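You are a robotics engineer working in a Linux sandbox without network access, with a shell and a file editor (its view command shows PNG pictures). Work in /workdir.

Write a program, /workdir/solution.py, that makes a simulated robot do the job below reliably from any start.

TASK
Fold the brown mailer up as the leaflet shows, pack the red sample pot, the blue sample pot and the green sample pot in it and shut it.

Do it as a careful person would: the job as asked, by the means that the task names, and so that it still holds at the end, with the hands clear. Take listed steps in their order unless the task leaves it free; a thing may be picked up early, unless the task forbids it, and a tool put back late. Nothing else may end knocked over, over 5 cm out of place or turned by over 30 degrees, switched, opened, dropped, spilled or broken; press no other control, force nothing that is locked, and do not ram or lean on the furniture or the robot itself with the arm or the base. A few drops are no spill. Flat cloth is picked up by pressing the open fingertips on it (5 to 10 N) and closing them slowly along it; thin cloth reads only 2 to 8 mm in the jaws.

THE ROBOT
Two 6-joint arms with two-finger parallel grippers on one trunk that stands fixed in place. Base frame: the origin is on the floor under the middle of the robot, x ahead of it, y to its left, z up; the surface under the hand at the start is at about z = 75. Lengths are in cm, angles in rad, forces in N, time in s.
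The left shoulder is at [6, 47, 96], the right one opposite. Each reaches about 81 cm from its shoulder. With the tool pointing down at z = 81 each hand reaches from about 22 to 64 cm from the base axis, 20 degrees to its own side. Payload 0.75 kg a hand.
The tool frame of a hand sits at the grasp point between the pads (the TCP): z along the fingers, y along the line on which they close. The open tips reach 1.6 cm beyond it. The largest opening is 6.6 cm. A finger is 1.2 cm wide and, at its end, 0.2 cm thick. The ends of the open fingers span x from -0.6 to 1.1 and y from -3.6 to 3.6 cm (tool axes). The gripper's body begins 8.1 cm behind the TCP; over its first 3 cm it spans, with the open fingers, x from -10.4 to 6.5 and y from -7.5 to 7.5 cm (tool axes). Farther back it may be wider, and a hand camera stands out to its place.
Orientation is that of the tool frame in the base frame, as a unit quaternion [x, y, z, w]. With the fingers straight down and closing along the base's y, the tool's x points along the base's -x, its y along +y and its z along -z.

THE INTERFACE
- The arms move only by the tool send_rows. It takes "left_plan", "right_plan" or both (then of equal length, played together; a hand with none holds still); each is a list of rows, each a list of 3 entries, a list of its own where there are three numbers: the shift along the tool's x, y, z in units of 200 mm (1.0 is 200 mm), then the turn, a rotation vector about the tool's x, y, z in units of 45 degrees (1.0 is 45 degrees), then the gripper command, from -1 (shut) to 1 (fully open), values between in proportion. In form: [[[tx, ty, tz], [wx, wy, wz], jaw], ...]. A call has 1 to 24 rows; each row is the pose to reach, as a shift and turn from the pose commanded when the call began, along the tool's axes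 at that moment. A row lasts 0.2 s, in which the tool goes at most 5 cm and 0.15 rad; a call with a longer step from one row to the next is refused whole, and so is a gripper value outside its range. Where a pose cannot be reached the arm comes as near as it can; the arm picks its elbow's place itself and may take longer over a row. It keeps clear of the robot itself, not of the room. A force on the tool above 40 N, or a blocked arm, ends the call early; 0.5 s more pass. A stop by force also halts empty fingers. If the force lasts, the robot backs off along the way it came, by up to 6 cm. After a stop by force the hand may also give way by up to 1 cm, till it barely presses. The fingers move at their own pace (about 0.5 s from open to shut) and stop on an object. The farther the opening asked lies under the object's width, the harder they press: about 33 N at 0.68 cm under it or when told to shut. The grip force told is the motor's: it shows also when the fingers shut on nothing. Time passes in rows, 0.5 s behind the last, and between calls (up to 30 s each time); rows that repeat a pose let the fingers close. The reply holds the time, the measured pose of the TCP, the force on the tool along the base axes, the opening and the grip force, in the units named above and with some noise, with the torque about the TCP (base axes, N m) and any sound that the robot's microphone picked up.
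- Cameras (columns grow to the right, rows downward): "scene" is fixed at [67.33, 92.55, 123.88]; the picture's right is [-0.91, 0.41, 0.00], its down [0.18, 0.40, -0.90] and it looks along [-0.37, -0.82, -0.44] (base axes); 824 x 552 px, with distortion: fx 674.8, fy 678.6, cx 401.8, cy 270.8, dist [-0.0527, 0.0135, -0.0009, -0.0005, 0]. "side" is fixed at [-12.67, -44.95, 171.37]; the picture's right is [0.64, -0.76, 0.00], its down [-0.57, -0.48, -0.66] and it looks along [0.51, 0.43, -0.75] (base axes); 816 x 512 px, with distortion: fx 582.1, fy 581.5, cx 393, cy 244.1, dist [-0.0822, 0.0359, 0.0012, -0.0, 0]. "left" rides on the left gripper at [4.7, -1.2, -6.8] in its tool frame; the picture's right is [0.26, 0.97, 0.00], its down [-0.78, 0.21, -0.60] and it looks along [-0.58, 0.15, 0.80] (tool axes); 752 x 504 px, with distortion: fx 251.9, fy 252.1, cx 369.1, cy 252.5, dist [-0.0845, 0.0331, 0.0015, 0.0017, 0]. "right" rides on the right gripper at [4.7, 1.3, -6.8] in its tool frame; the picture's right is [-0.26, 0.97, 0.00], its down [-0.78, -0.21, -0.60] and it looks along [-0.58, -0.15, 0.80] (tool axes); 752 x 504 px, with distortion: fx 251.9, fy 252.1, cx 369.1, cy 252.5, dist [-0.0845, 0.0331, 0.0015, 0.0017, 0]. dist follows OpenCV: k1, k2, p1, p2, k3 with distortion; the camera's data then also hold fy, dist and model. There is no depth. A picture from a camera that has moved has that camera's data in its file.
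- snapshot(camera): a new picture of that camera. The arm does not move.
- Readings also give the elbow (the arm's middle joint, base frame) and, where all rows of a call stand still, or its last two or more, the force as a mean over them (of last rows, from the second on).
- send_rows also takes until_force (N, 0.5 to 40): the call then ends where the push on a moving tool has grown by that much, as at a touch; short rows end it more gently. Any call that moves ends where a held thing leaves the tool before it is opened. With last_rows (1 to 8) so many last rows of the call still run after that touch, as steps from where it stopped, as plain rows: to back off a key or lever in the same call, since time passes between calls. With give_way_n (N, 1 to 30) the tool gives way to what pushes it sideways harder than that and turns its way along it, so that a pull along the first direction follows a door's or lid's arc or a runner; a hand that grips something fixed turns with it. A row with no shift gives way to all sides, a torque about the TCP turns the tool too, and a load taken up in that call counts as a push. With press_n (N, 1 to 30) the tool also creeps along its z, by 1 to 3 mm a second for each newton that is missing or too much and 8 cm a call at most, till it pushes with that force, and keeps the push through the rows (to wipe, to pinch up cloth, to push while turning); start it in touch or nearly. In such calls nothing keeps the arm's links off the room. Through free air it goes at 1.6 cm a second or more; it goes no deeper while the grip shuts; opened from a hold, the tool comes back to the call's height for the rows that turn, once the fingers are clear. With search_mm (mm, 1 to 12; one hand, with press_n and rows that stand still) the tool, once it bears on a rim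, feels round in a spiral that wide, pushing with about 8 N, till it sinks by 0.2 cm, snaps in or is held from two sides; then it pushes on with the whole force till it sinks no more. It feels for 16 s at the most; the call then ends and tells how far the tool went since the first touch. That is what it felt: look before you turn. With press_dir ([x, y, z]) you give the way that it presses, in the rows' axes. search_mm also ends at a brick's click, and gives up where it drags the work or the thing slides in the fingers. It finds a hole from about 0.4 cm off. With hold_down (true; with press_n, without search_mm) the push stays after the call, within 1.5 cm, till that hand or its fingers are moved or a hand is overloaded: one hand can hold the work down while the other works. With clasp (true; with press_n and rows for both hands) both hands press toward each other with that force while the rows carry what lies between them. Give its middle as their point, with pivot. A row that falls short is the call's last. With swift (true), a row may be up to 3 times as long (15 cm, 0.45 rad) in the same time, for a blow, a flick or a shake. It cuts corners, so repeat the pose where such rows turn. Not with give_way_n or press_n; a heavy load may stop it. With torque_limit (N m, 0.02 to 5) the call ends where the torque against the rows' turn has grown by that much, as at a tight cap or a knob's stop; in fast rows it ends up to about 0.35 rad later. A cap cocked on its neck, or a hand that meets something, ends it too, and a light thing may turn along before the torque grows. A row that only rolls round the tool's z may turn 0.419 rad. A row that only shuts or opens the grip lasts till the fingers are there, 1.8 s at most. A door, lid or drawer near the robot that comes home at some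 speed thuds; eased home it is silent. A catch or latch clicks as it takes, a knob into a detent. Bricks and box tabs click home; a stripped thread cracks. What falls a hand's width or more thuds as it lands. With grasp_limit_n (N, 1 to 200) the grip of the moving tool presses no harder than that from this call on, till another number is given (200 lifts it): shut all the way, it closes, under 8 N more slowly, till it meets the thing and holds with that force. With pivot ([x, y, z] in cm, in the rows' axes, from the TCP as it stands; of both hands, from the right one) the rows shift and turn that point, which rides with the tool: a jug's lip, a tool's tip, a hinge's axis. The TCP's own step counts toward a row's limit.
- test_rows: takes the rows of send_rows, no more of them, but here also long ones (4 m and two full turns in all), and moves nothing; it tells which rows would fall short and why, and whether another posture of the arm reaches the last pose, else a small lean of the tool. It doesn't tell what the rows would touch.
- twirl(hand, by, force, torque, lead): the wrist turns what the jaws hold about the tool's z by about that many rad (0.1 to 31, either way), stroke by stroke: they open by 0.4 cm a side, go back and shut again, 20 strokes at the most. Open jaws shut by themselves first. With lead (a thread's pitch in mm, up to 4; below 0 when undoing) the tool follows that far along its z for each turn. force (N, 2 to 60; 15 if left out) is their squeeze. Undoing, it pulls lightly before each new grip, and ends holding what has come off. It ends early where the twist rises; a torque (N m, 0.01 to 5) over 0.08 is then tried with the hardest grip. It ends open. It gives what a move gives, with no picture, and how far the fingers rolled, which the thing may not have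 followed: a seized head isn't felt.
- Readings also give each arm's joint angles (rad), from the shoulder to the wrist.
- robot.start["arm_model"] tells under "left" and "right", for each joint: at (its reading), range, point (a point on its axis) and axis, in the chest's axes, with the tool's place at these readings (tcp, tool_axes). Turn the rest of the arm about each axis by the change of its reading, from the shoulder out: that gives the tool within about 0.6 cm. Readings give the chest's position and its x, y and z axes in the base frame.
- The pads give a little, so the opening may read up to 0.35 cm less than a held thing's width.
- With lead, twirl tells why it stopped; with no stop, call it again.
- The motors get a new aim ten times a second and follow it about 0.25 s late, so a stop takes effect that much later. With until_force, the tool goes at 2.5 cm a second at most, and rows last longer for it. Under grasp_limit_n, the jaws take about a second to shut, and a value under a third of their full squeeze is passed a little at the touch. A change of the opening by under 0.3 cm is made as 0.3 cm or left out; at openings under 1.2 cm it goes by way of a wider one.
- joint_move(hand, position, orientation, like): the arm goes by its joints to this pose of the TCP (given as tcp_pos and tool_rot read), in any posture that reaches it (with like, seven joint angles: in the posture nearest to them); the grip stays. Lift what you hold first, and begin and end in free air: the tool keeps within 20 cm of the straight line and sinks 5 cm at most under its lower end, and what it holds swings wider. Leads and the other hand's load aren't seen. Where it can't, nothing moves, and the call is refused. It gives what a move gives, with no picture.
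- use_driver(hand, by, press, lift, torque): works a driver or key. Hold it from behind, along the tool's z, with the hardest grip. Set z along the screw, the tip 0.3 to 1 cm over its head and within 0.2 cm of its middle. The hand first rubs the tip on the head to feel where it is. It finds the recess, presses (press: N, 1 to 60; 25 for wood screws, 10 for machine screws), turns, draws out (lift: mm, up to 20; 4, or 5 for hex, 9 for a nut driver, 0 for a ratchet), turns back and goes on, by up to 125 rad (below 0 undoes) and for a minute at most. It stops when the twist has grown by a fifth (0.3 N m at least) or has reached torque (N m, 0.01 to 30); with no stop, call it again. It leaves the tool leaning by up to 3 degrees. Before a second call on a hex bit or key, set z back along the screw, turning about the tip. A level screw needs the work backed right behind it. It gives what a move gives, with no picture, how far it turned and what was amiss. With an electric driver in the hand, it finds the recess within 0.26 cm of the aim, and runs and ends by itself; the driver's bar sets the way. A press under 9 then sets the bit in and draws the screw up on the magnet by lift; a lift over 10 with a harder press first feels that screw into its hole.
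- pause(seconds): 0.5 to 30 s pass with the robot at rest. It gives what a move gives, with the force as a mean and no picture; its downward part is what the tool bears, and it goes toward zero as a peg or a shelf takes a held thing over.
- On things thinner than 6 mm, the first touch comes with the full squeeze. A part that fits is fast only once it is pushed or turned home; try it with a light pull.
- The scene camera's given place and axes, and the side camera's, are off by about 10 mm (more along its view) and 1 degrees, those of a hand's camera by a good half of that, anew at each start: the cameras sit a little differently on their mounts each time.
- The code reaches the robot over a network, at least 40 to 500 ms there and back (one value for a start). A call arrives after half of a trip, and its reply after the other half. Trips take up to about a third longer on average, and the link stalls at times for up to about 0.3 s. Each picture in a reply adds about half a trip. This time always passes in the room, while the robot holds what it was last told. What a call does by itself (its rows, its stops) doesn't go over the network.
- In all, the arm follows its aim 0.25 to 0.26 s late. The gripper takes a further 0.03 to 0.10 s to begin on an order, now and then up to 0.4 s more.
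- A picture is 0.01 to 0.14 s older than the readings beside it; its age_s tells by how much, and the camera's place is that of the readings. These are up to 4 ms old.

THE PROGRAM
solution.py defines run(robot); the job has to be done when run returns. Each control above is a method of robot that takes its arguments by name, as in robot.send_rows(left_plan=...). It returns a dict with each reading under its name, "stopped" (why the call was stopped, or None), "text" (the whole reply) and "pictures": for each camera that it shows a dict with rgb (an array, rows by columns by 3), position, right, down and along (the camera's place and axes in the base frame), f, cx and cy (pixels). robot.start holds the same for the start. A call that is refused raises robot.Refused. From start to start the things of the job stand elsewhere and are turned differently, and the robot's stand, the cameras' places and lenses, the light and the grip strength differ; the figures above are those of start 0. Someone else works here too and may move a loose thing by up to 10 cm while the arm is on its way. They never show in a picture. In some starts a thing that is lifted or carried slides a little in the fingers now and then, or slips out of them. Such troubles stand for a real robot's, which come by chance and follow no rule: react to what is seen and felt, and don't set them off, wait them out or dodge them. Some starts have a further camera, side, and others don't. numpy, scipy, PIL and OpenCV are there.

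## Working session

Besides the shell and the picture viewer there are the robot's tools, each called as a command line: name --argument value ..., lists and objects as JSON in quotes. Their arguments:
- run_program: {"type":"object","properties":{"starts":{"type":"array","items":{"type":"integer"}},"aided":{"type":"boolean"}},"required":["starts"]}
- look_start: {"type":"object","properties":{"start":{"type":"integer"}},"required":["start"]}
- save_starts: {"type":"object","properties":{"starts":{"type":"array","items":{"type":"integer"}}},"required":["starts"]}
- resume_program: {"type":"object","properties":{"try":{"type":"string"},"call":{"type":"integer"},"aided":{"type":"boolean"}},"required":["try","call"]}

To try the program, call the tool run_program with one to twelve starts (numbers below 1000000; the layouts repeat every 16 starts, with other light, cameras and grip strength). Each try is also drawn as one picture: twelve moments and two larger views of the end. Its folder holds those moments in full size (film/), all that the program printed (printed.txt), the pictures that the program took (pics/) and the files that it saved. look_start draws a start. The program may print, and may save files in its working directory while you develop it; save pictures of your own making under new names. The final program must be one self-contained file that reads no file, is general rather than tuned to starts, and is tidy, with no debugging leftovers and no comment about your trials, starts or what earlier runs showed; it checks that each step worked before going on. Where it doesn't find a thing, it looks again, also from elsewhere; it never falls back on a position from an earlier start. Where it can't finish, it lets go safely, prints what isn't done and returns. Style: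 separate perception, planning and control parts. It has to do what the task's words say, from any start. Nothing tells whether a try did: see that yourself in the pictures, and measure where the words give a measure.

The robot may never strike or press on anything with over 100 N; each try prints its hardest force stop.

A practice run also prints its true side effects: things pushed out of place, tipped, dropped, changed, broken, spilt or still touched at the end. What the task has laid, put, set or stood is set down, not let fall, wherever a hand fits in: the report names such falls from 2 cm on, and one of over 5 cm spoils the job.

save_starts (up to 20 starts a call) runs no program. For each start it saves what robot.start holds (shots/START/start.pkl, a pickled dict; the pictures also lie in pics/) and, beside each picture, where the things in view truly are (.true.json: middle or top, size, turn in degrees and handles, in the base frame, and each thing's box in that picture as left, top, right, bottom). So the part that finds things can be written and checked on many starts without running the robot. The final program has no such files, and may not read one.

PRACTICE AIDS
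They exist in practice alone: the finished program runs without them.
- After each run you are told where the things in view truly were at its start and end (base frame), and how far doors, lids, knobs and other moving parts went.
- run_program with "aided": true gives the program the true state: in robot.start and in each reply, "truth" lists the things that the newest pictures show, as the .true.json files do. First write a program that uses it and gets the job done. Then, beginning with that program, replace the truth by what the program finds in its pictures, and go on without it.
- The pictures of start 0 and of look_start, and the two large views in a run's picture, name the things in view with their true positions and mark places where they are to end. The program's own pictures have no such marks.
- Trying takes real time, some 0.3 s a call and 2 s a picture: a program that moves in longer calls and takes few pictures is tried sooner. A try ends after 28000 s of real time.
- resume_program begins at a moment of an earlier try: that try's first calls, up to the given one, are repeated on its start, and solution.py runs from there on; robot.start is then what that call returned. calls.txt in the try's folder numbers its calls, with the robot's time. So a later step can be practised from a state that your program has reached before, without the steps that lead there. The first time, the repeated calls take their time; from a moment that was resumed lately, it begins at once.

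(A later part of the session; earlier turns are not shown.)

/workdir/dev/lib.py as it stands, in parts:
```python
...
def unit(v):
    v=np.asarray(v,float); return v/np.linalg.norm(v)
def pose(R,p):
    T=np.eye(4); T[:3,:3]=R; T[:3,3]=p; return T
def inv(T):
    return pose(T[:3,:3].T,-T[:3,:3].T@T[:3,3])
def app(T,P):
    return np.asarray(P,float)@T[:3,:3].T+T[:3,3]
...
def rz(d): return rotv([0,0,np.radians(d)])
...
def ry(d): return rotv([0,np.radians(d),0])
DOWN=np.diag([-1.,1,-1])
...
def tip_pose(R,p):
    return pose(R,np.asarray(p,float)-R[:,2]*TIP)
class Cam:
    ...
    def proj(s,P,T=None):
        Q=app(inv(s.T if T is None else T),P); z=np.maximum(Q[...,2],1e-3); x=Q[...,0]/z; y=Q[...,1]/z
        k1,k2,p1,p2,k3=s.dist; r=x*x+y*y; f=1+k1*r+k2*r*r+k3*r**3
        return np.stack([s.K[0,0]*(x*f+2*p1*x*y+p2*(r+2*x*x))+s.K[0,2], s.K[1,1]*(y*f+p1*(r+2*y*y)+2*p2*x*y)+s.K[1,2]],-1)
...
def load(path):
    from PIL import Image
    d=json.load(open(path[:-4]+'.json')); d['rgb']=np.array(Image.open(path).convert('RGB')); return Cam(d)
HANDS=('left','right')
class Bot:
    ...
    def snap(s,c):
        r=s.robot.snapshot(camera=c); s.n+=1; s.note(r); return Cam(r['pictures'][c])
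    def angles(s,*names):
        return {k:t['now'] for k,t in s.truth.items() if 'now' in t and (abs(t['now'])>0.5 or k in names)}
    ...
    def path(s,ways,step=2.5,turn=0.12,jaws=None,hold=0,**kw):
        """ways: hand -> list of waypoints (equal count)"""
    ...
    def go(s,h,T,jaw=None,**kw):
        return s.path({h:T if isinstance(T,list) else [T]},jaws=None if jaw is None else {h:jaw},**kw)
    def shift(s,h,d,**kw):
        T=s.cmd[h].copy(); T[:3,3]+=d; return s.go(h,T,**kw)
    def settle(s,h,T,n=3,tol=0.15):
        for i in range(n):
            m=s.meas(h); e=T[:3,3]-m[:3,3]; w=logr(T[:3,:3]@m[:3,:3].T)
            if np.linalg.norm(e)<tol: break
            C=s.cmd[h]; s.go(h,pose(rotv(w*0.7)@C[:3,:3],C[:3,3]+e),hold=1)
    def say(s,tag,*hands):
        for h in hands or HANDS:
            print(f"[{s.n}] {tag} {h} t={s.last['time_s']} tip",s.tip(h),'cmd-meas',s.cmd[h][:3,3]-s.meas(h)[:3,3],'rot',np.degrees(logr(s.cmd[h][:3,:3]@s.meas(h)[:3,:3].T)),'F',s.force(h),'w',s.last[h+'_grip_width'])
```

run_program --starts '[3]'

```text
start 3: the program ran to its end; ended at 47 s after 35 calls; force stops 0; side effects: none; picture: runs/003_start3/film.png
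truly, at the start (base frame, cm): brown mailer middle [41.7, 22.1, 75.1], turned -90.0 degrees; red sample pot middle [27.2, -13.0, 77.2], turned -84.0 degrees; brown mailer inside top [42.1, 22.1, 75.3], turned -90.0 degrees; blue sample pot middle [34.6, -12.2, 77.2], turned -84.0 degrees; green sample pot middle [42.1, -11.4, 77.2], turned -84.0 degrees; sample board middle [34.6, -12.2, 75.2], turned -84.0 degrees; brown mailer front wall middle [32.7, 22.1, 75.1], turned to 0.0 degrees (shut 90.0, open 0.0); brown mailer left front ear middle [32.7, 33.7, 75.1], turned to -0.0 degrees (shut 90.0, open 0.0); brown mailer right inner wall middle [41.7, 2.7, 75.1], turned to 0.0 degrees (shut 90.0, open 0.0); brown mailer right front ear middle [32.8, 10.4, 75.1], turned to -0.0 degrees (shut 90.0, open 0.0); brown mailer left outer wall middle [41.6, 34.6, 75.1], turned to -0.0 degrees (shut 90.0, open 0.0); brown mailer right outer wall middle [41.7, 9.6, 75.1], turned to -0.0 degrees (shut 90.0, open 0.0); brown mailer right wall top middle [41.7, 6.1, 75.1], turned to 0.0 degrees (shut 90.0, open 0.0); brown mailer back wall middle [50.7, 22.1, 75.1], turned to -0.0 degrees (shut 90.0, open 0.0); brown mailer left wall top middle [41.6, 38.1, 75.1], turned to 0.0 degrees (shut 90.0, open 0.0); old toothbrush middle [48.0, -31.0, 75.8], turned -86.0 degrees
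truly, at the end (base frame, cm): brown mailer middle [41.7, 22.1, 75.1], turned -90.0 degrees; red sample pot middle [27.2, -13.0, 77.2], turned -84.0 degrees; brown mailer inside top [42.1, 22.1, 75.3], turned -90.0 degrees; blue sample pot middle [34.6, -12.2, 77.2], turned -84.0 degrees; green sample pot middle [42.1, -11.4, 77.2], turned -84.0 degrees; brown mailer right inner wall middle [41.7, 2.7, 75.1], turned to 0.0 degrees (shut 90.0, open 0.0); brown mailer right wall top middle [41.7, 6.1, 75.1], turned to 0.0 degrees (shut 90.0, open 0.0); sample board middle [34.6, -12.2, 75.2], turned -84.0 degrees; brown mailer right outer wall middle [41.7, 9.6, 75.1], turned to -0.0 degrees (shut 90.0, open 0.0); brown mailer right front ear middle [32.8, 10.4, 75.1], turned to -0.0 degrees (shut 90.0, open 0.0); brown mailer right back ear middle [50.6, 10.5, 75.1], turned to 0.0 degrees (shut 90.0, open 0.0); brown mailer front wall middle [32.7, 22.1, 75.1], turned to 0.0 degrees (shut 90.0, open 0.0); brown mailer right lid wing middle [59.7, 11.6, 75.1], turned to 0.0 degrees (shut 90.0, open 0.0); brown mailer left front ear middle [32.7, 33.7, 75.1], turned to -0.0 degrees (shut 90.0, open 0.0); brown mailer back wall middle [50.7, 22.1, 75.1], turned to -0.0 degrees (shut 90.0, open 0.0); old toothbrush middle [48.0, -31.0, 75.8], turned -86.0 degrees
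truly, parts that move: brown mailer front wall turns from 90 (shut) to 0 (open) degrees: 0 at the start, 0 to 0 on the way, 0 at the end; brown mailer left front ear turns from 90 (shut) to 0 (open) degrees: -0 at the start, -0 to -0 on the way, -0 at the end; brown mailer right inner wall turns from 90 (shut) to 0 (open) degrees: 0 at the start, 0 to 0 on the way, 0 at the end; brown mailer right front ear turns from 90 (shut) to 0 (open) degrees: -0 at the start, -0 to -0 on the way, -0 at the end; brown mailer left outer wall turns from 90 (shut) to 0 (open) degrees: -0 at the start, -0 to -0 on the way, -0 at the end; brown mailer right outer wall turns from 90 (shut) to 0 (open) degrees: -0 at the start, -0 to -0 on the way, -0 at the end; brown mailer right wall top turns from 90 (shut) to 0 (open) degrees: 0 at the start, 0 to 0 on the way, 0 at the end; brown mailer back wall turns from 90 (shut) to 0 (open) degrees: -0 at the start, -0 to -0 on the way, -0 at the end
[1] view left t=1.7 tip [45.68 21.93 99.58] cmd-meas [ 0.32  0.06 -0.18] rot [ 0.23 -0.11  0.  ] F [-6.87  4.22 -2.92] w 6.6
[3] view left t=3.7 tip [49.43 21.89 95.61] cmd-meas [ 0.03  0.1  -0.12] rot [ 0.23  0.3  -0.04] F [-11.43   5.61  -3.1 ] w 6.6
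  text: ['left hand out of reach, approached as far as the arm can: row 1 (row 1: joint 5 at its end (1 is at the shoulder); short by 2.7 cm and 0.0 rad)']
[5] view left t=5.0 tip [50.27 21.88 95.09] cmd-meas [ 9.19  0.11 -4.6 ] rot [0.25 0.3  0.07] F [-7.6  3.7 -1.7] w 6.6
[7] view left t=7.1 tip [51.99 29.78 86.27] cmd-meas [ 9.32  0.22 -3.71] rot [ 0.09 -0.65 -0.14] F [ 9.52 -3.48  0.77] w 6.6
[9] view left t=9.7 tip [32.16 35.88 86.48] cmd-meas [ 9.14  0.12 -3.92] rot [-0.02 -1.02 -0.11] F [ 6.33 -2.27 -1.25] w 6.6
[11] view left t=11.8 tip [28.39 28.11 86.5 ] cmd-meas [ 9.05 -0.1  -4.  ] rot [-0.19 -0.62  0.27] F [ 6.36 -3.36 -1.58] w 6.6
[13] view left t=14.0 tip [41.99 33.93 87.17] cmd-meas [ 9.34  0.06 -4.62] rot [ 0.58  0.29 -0.01] F [-7.09  1.84 -0.19] w 6.6
[15] view left t=17.4 tip [36.82 22.13 98.77] cmd-meas [ 9.14 -0.11 -3.37] rot [-0.85 -1.28  0.1 ] F [-0.59  0.36 -3.99] w 6.6
[17] view left t=22.5 tip [36.85 22.12 99.02] cmd-meas [ 9.13 -0.1  -3.62] rot [-0.87 -0.82 -0.51] F [ 1.66 -0.78 -2.08] w 6.6
[19] look left t=26.1 tip [30.93 12.51 99.37] cmd-meas [ 9.08  0.06 -5.08] rot [0.22 1.03 0.13] F [ 0.33 -1.48  3.01] w 6.6
[20] show right t=28.2 tip [40.15 -3.01 90.73] cmd-meas [-0.15  0.02 -0.33] rot [-0.34  0.11 -0.23] F [ -7.95 -10.42  -2.75] w 6.6
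[23] show right t=30.8 tip [40.12 -2.96 90.7 ] cmd-meas [-0.13 -0.04 -0.3 ] rot [-0.11 -0.23 -0.34] F [ -8.08 -10.55  -2.41] w 0.0
[26] show right t=35.5 tip [40.11 -2.9  90.32] cmd-meas [-0.12 -0.1   0.08] rot [-0.08 -0.24  0.49] F [-0.59 -0.37  0.24] w 0.0
[29] show right t=38.0 tip [40.12 -2.91 90.3 ] cmd-meas [-0.12 -0.09  0.1 ] rot [-0.08 -0.08  0.08] F [ 0.61 -0.03  0.68] w 6.6
[32] show right t=41.4 tip [40.09 -2.93 90.37] cmd-meas [-0.09 -0.07  0.03] rot [ 0.04 -0.11 -0.18] F [-0.45 -0.79  0.1 ] w 6.6
[34] show right t=47.0 tip [40.09 -3.01 90.14] cmd-meas [-0.09  0.    0.26] rot [ 0.24 -0.08 -0.32] F [-3.58 -5.23 -1.86] w 0.0
```

```bash
cd /workdir; cat > dev/mont.py <<'E'
import sys,glob
from PIL import Image, ImageDraw
# usage: mont.py out cols width files...
out,cols,w=sys.argv[1],int(sys.argv[2]),int(sys.argv[3]); fs=sys.argv[4:]
h=int(w*504/752); rows=(len(fs)+cols-1)//cols
W=Image.new('RGB',(cols*w,rows*h))
import numpy as np
for i,f in enumerate(fs):
    im=Image.open(f).convert('RGB').resize((w,h),Image.LANCZOS)
    im=Image.fromarray((255*(np.array(im)/255.)**0.65).astype('uint8'))
    ImageDraw.Draw(im).text((3,3),f.split('/')[-1][:-4],fill=(255,255,0))
    W.paste(im,((i%cols)*w,(i//cols)*h))
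W.save(out)
E
ls runs/003_start3/pics/*.png | xargs -n1 basename | tr '\n' ' '; python3 dev/mont.py tmp/m.png 4 470 $(ls runs/003_start3/pics/*.png | grep -v 000_)
```

```text
000_left.png 000_right.png 000_scene.png 000_side.png 002_left.png 004_left.png 007_left.png 009_left.png 011_left.png 014_left.png 016_left.png 019_left.png 022_left.png 026_left.png 027_right.png 029_left.png 030_right.png 033_left.png 034_right.png 036_left.png 037_right.png 040_left.png 043_left.png 
```

View /workdir/tmp/m.png

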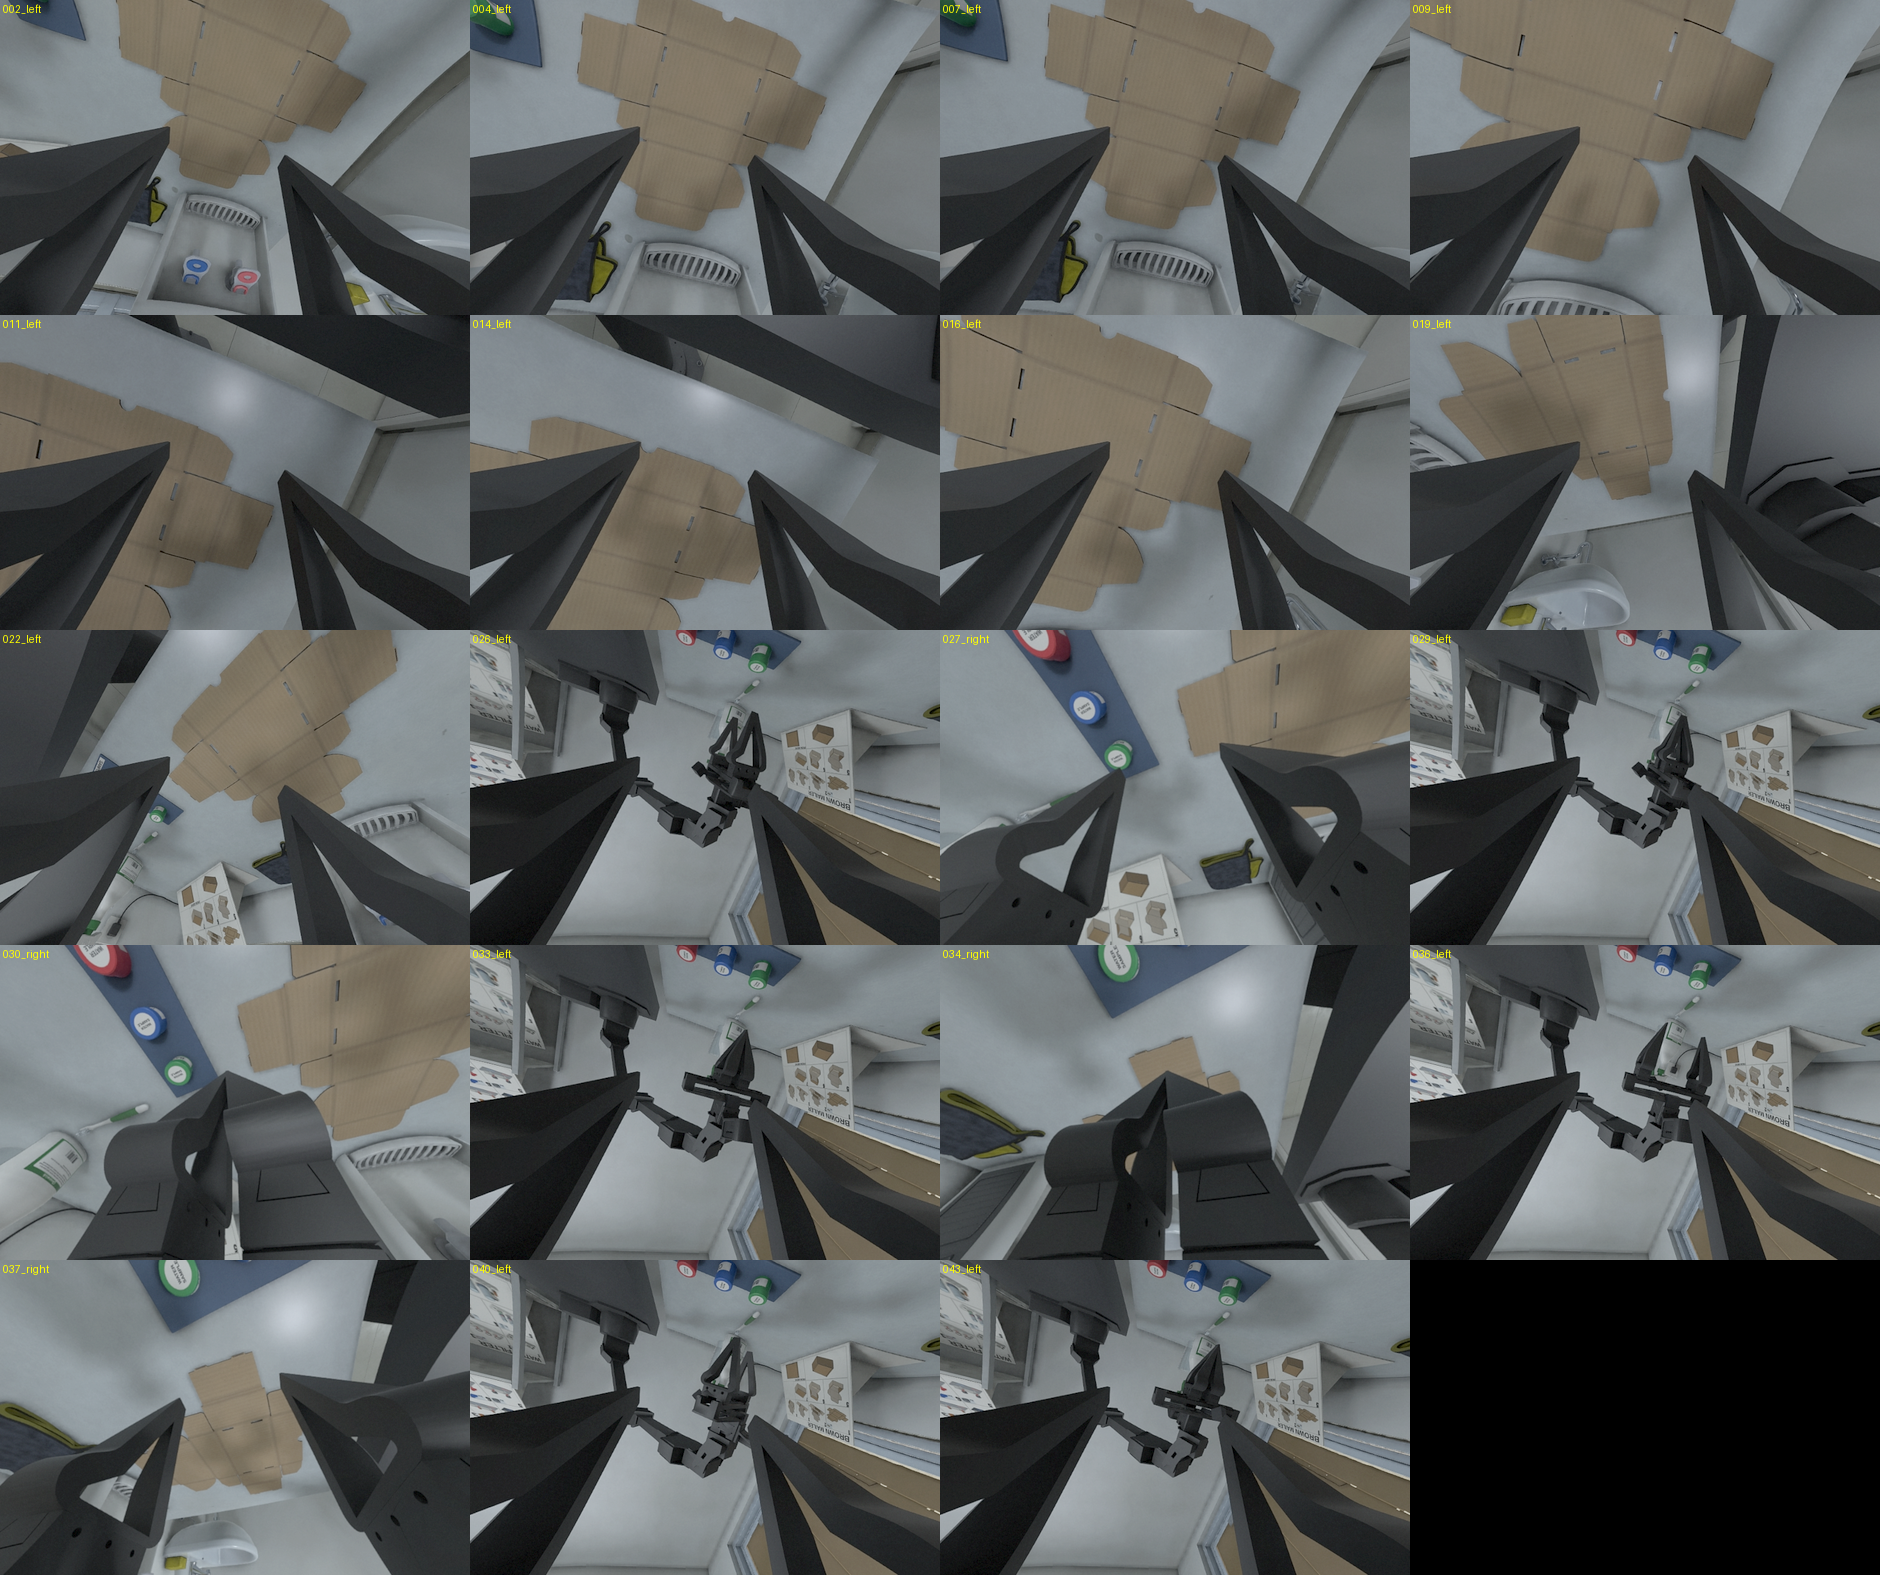

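```bash
cd /workdir; cat > tmp/a.py <<'E'
import sys; sys.path.insert(0,'dev')
from lib import *
import pickle
for i in range(16):
    s=pickle.load(open(f'shots/{i}/start.pkl','rb')); o=[]
    for h in HANDS:
        T=pose(Rot.from_quat(s[h+'_tool_rot']).as_matrix(),s[h+'_tcp_pos']); c=Cam(s['pictures'][h]); X=inv(T)@c.T
        o+=[X[:3,3],X[:3,2],round(c.K[0,0])]
    print(i,*o,s['pictures']['scene']['position'],s['pictures']['scene']['f'])
E
python3 tmp/a.py; python3 dev/mont.py tmp/m.png 8 240 $(for i in $(seq 0 15); do echo shots/$i/pics/000_left.png shots/$i/pics/000_right.png; done)
```

```text
0 [ 4.78 -1.25 -6.74] [-0.58  0.15  0.8 ] 252 [ 4.68  1.26 -6.76] [-0.58 -0.15  0.8 ] 252 [ 67.33  92.55 123.88] 674.8
1 [ 4.72 -1.29 -6.74] [-0.58  0.15  0.8 ] 252 [ 4.84  1.26 -6.74] [-0.58 -0.15  0.8 ] 252 [  3.2   83.36 114.  ] 687.7
2 [ 4.72 -1.25 -6.75] [-0.58  0.15  0.8 ] 252 [ 4.82  1.26 -6.77] [-0.58 -0.15  0.8 ] 252 [ -0.66 117.97 142.36] 716.4
3 [ 4.77 -1.23 -6.75] [-0.58  0.15  0.8 ] 252 [ 4.7   1.19 -6.79] [-0.58 -0.15  0.8 ] 252 [ 30.88  98.64 122.92] 695.0
4 [ 4.83 -1.22 -6.68] [-0.58  0.15  0.8 ] 252 [ 4.66  1.21 -6.76] [-0.58 -0.15  0.8 ] 252 [ 49.65 -48.77 220.48] 716.4
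5 [ 4.79 -1.26 -6.72] [-0.58  0.15  0.8 ] 252 [ 4.65  1.29 -6.72] [-0.58 -0.15  0.8 ] 252 [  4.32  88.71 116.41] 671.1
6 [ 4.75 -1.19 -6.75] [-0.58  0.15  0.8 ] 252 [ 4.74  1.16 -6.72] [-0.58 -0.15  0.8 ] 252 [  4.05  88.81 131.69] 688.6
7 [ 4.71 -1.21 -6.74] [-0.58  0.15  0.8 ] 252 [ 4.85  1.2  -6.71] [-0.58 -0.15  0.8 ] 252 [ 19.34  84.91 120.25] 672.9
8 [ 4.71 -1.27 -6.75] [-0.58  0.15  0.8 ] 252 [ 4.81  1.25 -6.75] [-0.58 -0.15  0.8 ] 252 [ 14.74  94.45 131.22] 658.2
9 [ 4.73 -1.21 -6.75] [-0.58  0.15  0.8 ] 252 [ 4.8   1.2  -6.75] [-0.58 -0.15  0.8 ] 252 [ 79.8   79.79 128.29] 666.5
10 [ 4.7  -1.22 -6.72] [-0.58  0.15  0.8 ] 252 [ 4.85  1.19 -6.74] [-0.58 -0.15  0.8 ] 252 [ 66.68 100.6  118.85] 716.4
11 [ 4.78 -1.33 -6.76] [-0.58  0.15  0.8 ] 252 [ 4.73  1.31 -6.75] [-0.58 -0.15  0.8 ] 252 [  8.23  80.03 106.34] 685.9
12 [ 4.75 -1.21 -6.74] [-0.58  0.15  0.8 ] 252 [ 4.79  1.23 -6.77] [-0.58 -0.15  0.8 ] 252 [ 20.56  80.75 134.81] 611.9
13 [ 4.72 -1.29 -6.76] [-0.58  0.15  0.8 ] 252 [ 4.83  1.28 -6.77] [-0.58 -0.15  0.8 ] 252 [ 69.19  74.54 124.68] 636.3
14 [ 4.8  -1.23 -6.74] [-0.58  0.15  0.8 ] 252 [ 4.69  1.23 -6.75] [-0.58 -0.15  0.8 ] 252 [ 24.42  88.84 117.9 ] 651.2
15 [ 4.78 -1.33 -6.76] [-0.58  0.15  0.8 ] 252 [ 4.72  1.37 -6.77] [-0.58 -0.15  0.8 ] 252 [ 29.42 115.71 146.12] 716.4
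```

View /workdir/tmp/m.png

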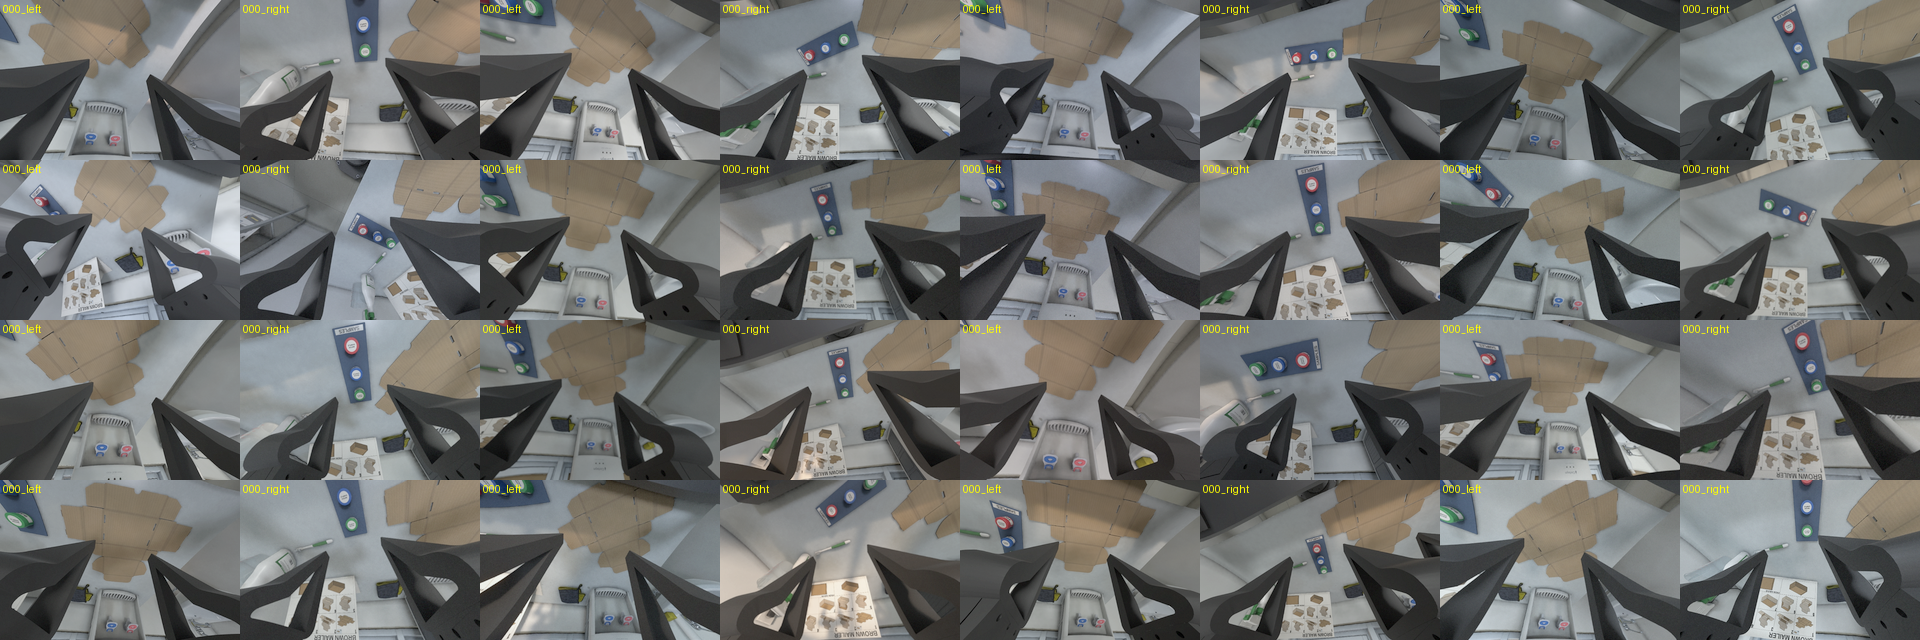

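```bash
cd /workdir; cat > tmp/a.py <<'E'
import sys; sys.path.insert(0,'dev')
from lib import *
from PIL import Image, ImageDraw
# rectify onto the plane y=-3 (right gripper seen from the left camera)
out=[]
for n in ['026','029','033','036']:
    c=load(f'runs/003_start3/pics/{n}_left.png'); S=22
    X,Z=np.meshgrid(np.arange(28,54,1/S),np.arange(118,88,-1/S))
    y=-3+(3.3 if n=='026' else 0)
    px=c.proj(np.stack([X,X*0+y,Z],-1)).astype('f4')
    im=cv2.remap(c.rgb,px[...,0],px[...,1],cv2.INTER_CUBIC); im=(255*(im/255.)**0.5).astype('uint8')
    for x in range(0,26,2): im[:,x*S]=im[:,x*S]*0.6+np.array([100,0,0])
    for z in range(0,30,2): im[z*S]=im[z*S]*0.6+np.array([100,0,0])
    out.append(im)
Image.fromarray(np.vstack([np.hstack(out[:2]),np.hstack(out[2:])])).save('tmp/m.png')
E
python3 tmp/a.py
```

```text
(no output)
```

View /workdir/tmp/m.png

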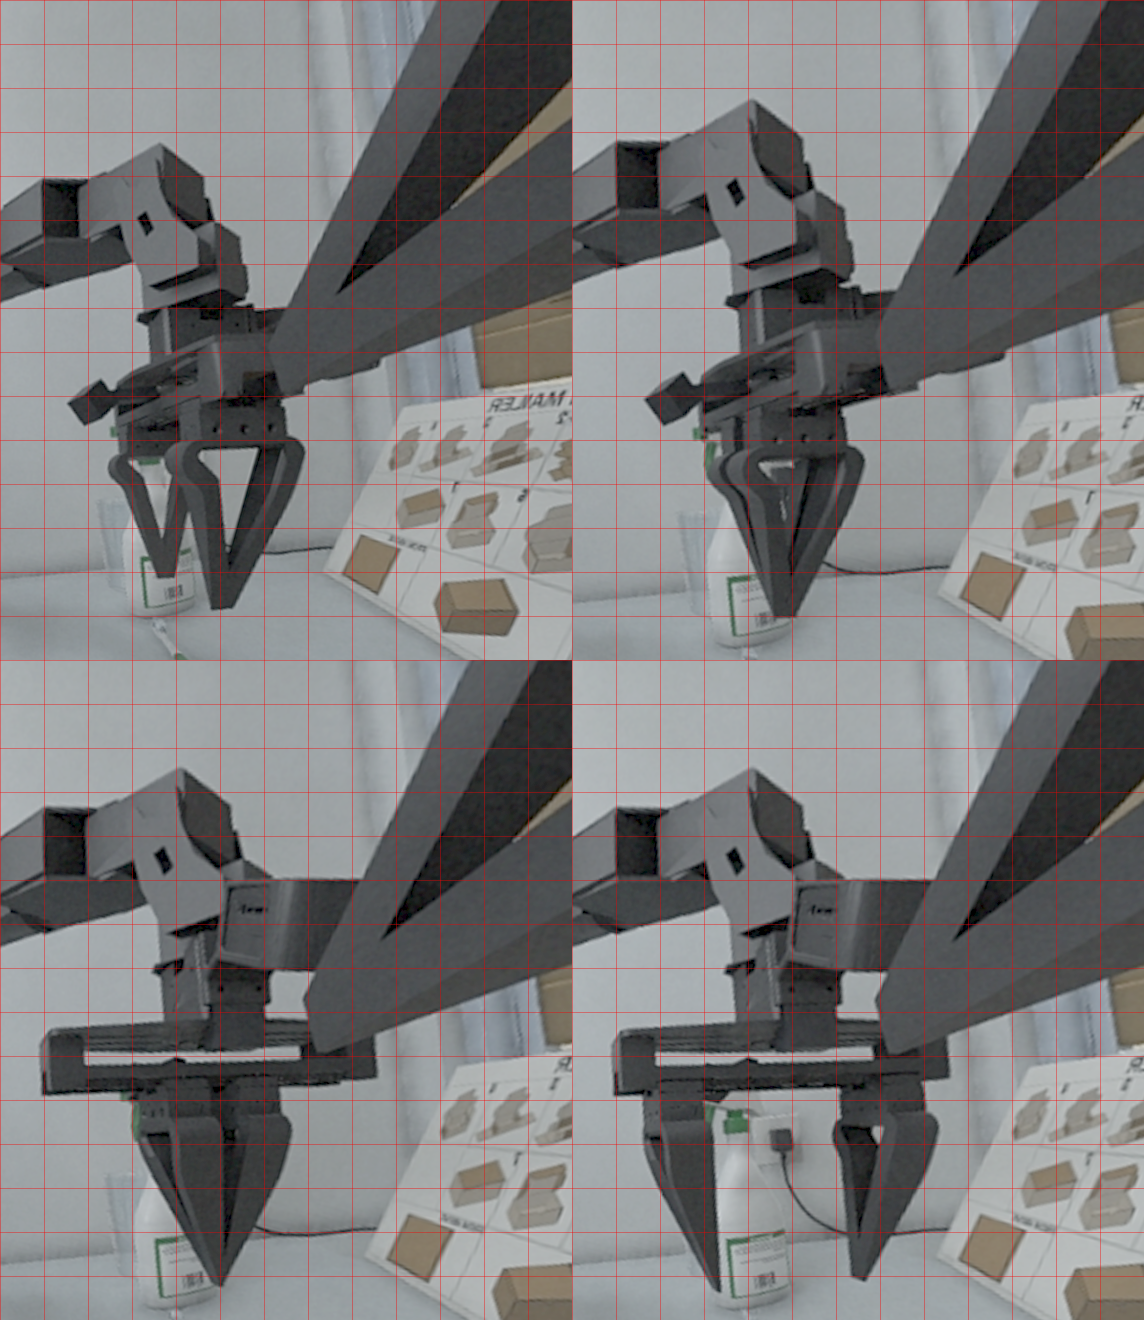

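```bash
cd /workdir
cat >> dev/lib.py <<'E'
def skew(a): return np.array([[0,-a[2],a[1]],[a[2],0,-a[0]],[-a[1],a[0],0]])
class Arm:
    J=[0,1,3,4,5,6]
    def __init__(s,start,h):
        m=start['arm_model'][h]; c=np.array(start['chest position'])
        s.q0=np.array(m['at'])[s.J]; s.rng=np.array(m['range'])[s.J]; s.p=np.array(m['point'])[s.J]+c
        s.a=np.array([unit(m['axis'][j]) for j in s.J]); s.Ks=[skew(a) for a in s.a]
        U,_,V=np.linalg.svd(np.array(m['tool_axes']).T); s.T0=pose(U@V,m['tcp']+c)
    def fk(s,q,full=False):
        T=np.eye(4); P=[];A=[]
        for i in range(6):
            P.append(T[:3,:3]@s.p[i]+T[:3,3]); A.append(T[:3,:3]@s.a[i])
            d=q[i]-s.q0[i]; K=s.Ks[i]; R=np.eye(3)+np.sin(d)*K+(1-np.cos(d))*K@K
            T=T@pose(R,s.p[i]-R@s.p[i])
        T=T@s.T0
        return (T,np.array(P),np.array(A)) if full else T
    def ik(s,T,q,n=40):
        q=np.array(q,float)
        for i in range(n):
            F,P,A=s.fk(q,True); e=np.r_[(T[:3,3]-F[:3,3])/20,cv2.Rodrigues(T[:3,:3]@F[:3,:3].T)[0].ravel()]
            if e@e<1e-7: break
            J=np.vstack([np.cross(A,F[:3,3]-P).T/20,A.T]); d=np.linalg.solve(J.T@J+1e-3*np.eye(6),J.T@e)
            q=np.clip(q+d*min(1,0.5/np.abs(d).max()),s.rng[:,0],s.rng[:,1])
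        return q,np.linalg.norm(e)*20
def tilt(az,t,roll=0):
    """tool leaning t degrees from straight down, pointing toward azimuth az; roll 0: closing line level, real camera underneath"""
    return rz(az)@ry(-t)@DOWN@rz(roll)
E
cat > tmp/a.py <<'E'
import sys; sys.path.insert(0,'dev')
from lib import *
import pickle
s=pickle.load(open('shots/12/start.pkl','rb'))
A={h:Arm(s,h) for h in HANDS}
print(A['left'].fk(A['left'].q0), A['left'].fk([0,0,0,0,0,0],True))
print(tilt(0,30), tilt(90,30)[:,2])
def reach(h,R,p):
    q,e=A[h].ik(tip_pose(R,p),A[h].q0,80); return q,e
for t in [0,20,35,50,65]:
  print('tilt',t,'max y for right arm pointing +y at x=25,30,35,40,45,50')
  print([max([y for y in range(-20,35) if reach('right',tilt(90,t),[x,y,75.3])[1]<0.1] or [None]) for x in (25,30,35,40,45,50)])
for az in [0,90,180,-90]:
  for t in [20,35,50,65]:
    print('left az',az,'tilt',t,[[y for y in range(-20,50,2) if reach('left',tilt(az,t,0 if az in(0,-90) else 180),[x,y,75.3])[1]<0.1][:1] for x in (20,25,30,35,40,45,50,55,60)])
E
python3 tmp/a.py
```

```text
[[-1.    0.   -0.01 34.44]
 [ 0.    1.    0.01  8.02]
 [ 0.01  0.01 -1.   97.68]
 [ 0.    0.    0.    1.  ]] (array([[  1.  ,   0.  ,  -0.  ,  11.94],
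       [ -0.  ,   1.  ,   0.  ,  47.  ],
       [  0.  ,  -0.  ,   1.  , 175.97],
       [  0.  ,   0.  ,   0.  ,   1.  ]]), array([[  5.99,  47.  ,  91.2 ],
       [  5.99,  47.  ,  96.  ],
       [ 11.94,  47.  , 126.  ],
       [ 11.95,  47.  , 146.01],
       [ 11.95,  47.  , 156.  ],
       [ 11.95,  46.99, 166.47]]), array([[ 0.,  0., -1.],
       [-0.,  1.,  0.],
       [-0.,  1.,  0.],
       [-0.,  0., -1.],
       [-0.,  1., -0.],
       [-0., -0., -1.]]))
[[-0.87  0.    0.5 ]
 [ 0.    1.    0.  ]
 [-0.5   0.   -0.87]] [ 0.    0.5  -0.87]
tilt 0 max y for right arm pointing +y at x=25,30,35,40,45,50
[9, 7, 5, 2, -2, -7]
tilt 20 max y for right arm pointing +y at x=25,30,35,40,45,50
[17, 15, 12, 9, 5, 0]
tilt 35 max y for right arm pointing +y at x=25,30,35,40,45,50
[21, 19, 17, 13, 9, 5]
tilt 50 max y for right arm pointing +y at x=25,30,35,40,45,50
[24, 22, 19, 16, 12, 7]
tilt 65 max y for right arm pointing +y at x=25,30,35,40,45,50
[24, 22, 19, 16, 12, 6]
left az 0 tilt 20 [[-12], [-10], [-10], [-8], [-6], [-2], [0], [6], [10]]
left az 0 tilt 35 [[-12], [-10], [-10], [-8], [-8], [-4], [-2], [2], [6]]
left az 0 tilt 50 [[-10], [-10], [-10], [-8], [-8], [-6], [-4], [0], [4]]
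left az 0 tilt 65 [[-8], [-8], [-8], [-6], [-6], [-4], [-2], [0], [4]]
left az 90 tilt 20 [[-2], [-2], [0], [4], [6], [10], [14], [22], [30]]
left az 90 tilt 35 [[2], [4], [6], [8], [12], [16], [20], [28], [36]]
left az 90 tilt 50 [[8], [10], [12], [14], [18], [22], [26], [34], [44]]
left az 90 tilt 65 [[14], [16], [18], [20], [24], [28], [34], [42], []]
left az 180 tilt 20 [[-8], [-6], [-2], [0], [4], [10], [18], [28], []]
left az 180 tilt 35 [[-6], [-2], [2], [6], [12], [18], [30], [], []]
left az 180 tilt 50 [[-2], [2], [6], [12], [20], [32], [], [], []]
left az 180 tilt 65 [[4], [8], [14], [22], [34], [], [], [], []]
left az -90 tilt 20 [[-18], [-16], [-14], [-12], [-8], [-4], [0], [6], [14]]
left az -90 tilt 35 [[-20], [-20], [-18], [-16], [-12], [-8], [-4], [2], [12]]
left az -90 tilt 50 [[-20], [-20], [-20], [-18], [-16], [-12], [-6], [0], [10]]
left az -90 tilt 65 [[-20], [-20], [-20], [-18], [-16], [-12], [-6], [2], [16]]
```

```bash
cd /workdir; cat > tmp/a.py <<'E'
import sys; sys.path.insert(0,'dev')
from lib import *
from PIL import Image
out=[]
for st,cam,z in [(3,'side',83.3),(4,'scene',83.3),(0,'scene',83.3),(4,'scene',75)]:
    c=load(f'shots/{st}/pics/000_{cam}.png'); S=4
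    Y,X=np.meshgrid(np.arange(80,-80,-1/S),np.arange(90,-30,-1/S))
    px=c.proj(np.stack([X,Y,X*0+z],-1)).astype('f4')
    im=cv2.remap(c.rgb,px[...,0],px[...,1],cv2.INTER_CUBIC); im=(255*(im/255.)**0.5).astype('uint8')
    for x in range(0,160,10): im[:,x*S]=im[:,x*S]*0.6+np.array([100,0,0])
    for z in range(0,120,10): im[z*S]=im[z*S]*0.6+np.array([100,0,100*(z==90)])
    out.append(im)
Image.fromarray(np.vstack([np.hstack(out[:2]),np.hstack(out[2:])])).save('tmp/m.png')
E
python3 tmp/a.py
```

```text
(no output)
```

View /workdir/tmp/m.png

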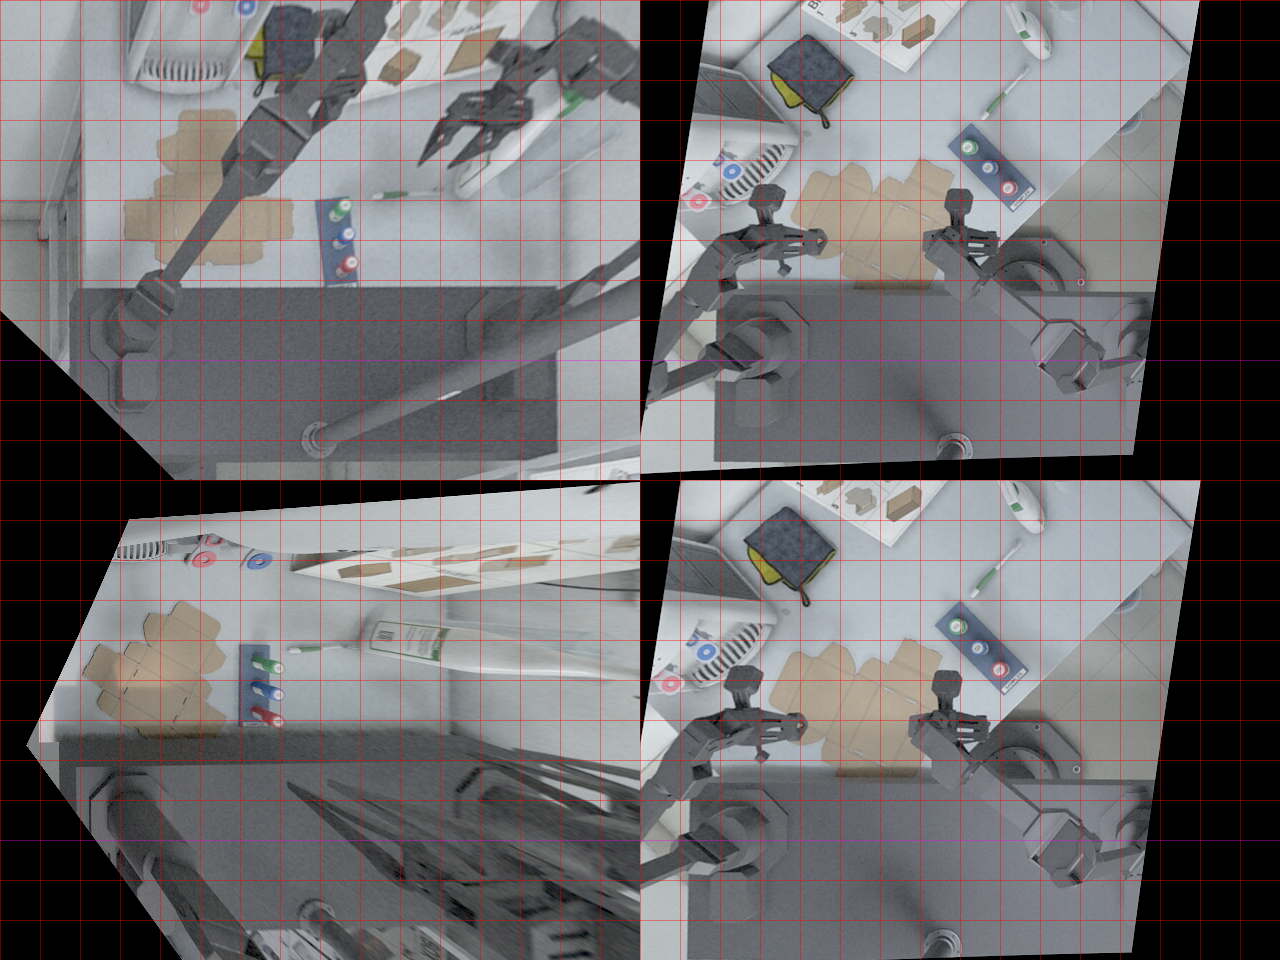

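```bash
cd /workdir
cat >> dev/lib.py <<'E'
def mframe(b):
    t=b.truth['brown mailer']; return pose(rz(t['yaw']+90),[*t['centre'][:2],75.0])
def report(b,tag,*cams):
    for c in cams or ['scene']: b.snap(c)
    t=b.truth['brown mailer']; print(f'[{b.n}] {tag}: mailer',t['centre'],t['yaw']+90,t['tilt'],b.angles())
E
cat > solution.py <<'E'
import sys; sys.path.insert(0,'/workdir/dev')
from lib import *
def run(robot):
    b=Bot(robot); M=mframe(b)
    P=lambda *p: app(M,p)
    R=M[:3,:3]@DOWN
    b.go('left',[tip_pose(R,P(0,2,8)),tip_pose(R,P(0,2,2))],jaw=1,hold=1)
    b.settle('left',tip_pose(R,P(0,2,2)))
    for i in range(8):
        b.shift('left',[0,0,-0.4],hold=2); b.say('down','left')
    M2=pose(np.eye(3),[42,6,75]); 
    b.go('left',M2@inv(M)@b.cmd['left'],step=1,turn=0.04,hold=2); b.say('dragged','left'); report(b,'drag')
    b.shift('left',[0,0,8]); M=mframe(b)
    RL=M[:3,:3]@tilt(0,20,0); RR=M[:3,:3]@tilt(80,35,0)
    b.go('left',tip_pose(RL,P(-14,5,6)),jaw=-1)
    b.go('right',[tip_pose(RR,P(1,-5,8)),tip_pose(RR,P(1,-5,2))],jaw=-1,hold=1)
    b.settle('right',tip_pose(RR,P(1,-5,2)))
    for i in range(4):
        b.shift('right',[0,0,-0.8],hold=2); b.say('down','right')
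    b.go('left',tip_pose(RL,P(-14,5,1.5)),hold=1); b.settle('left',tip_pose(RL,P(-14,5,1.5)))
    for i in range(4):
        b.shift('left',[0,0,-0.5],hold=2); b.say('down','left')
    report(b,'on table','scene','left')
    for i in range(6):
        b.shift('left',[0.5,0,0],hold=2); b.say('in','left')
    report(b,'pushed','scene','left')
    for i in range(6):
        b.shift('left',[0.1,0,0.5],hold=2); b.say('up','left')
    report(b,'lifted','scene','left')
E
```

```text
(no output)
```

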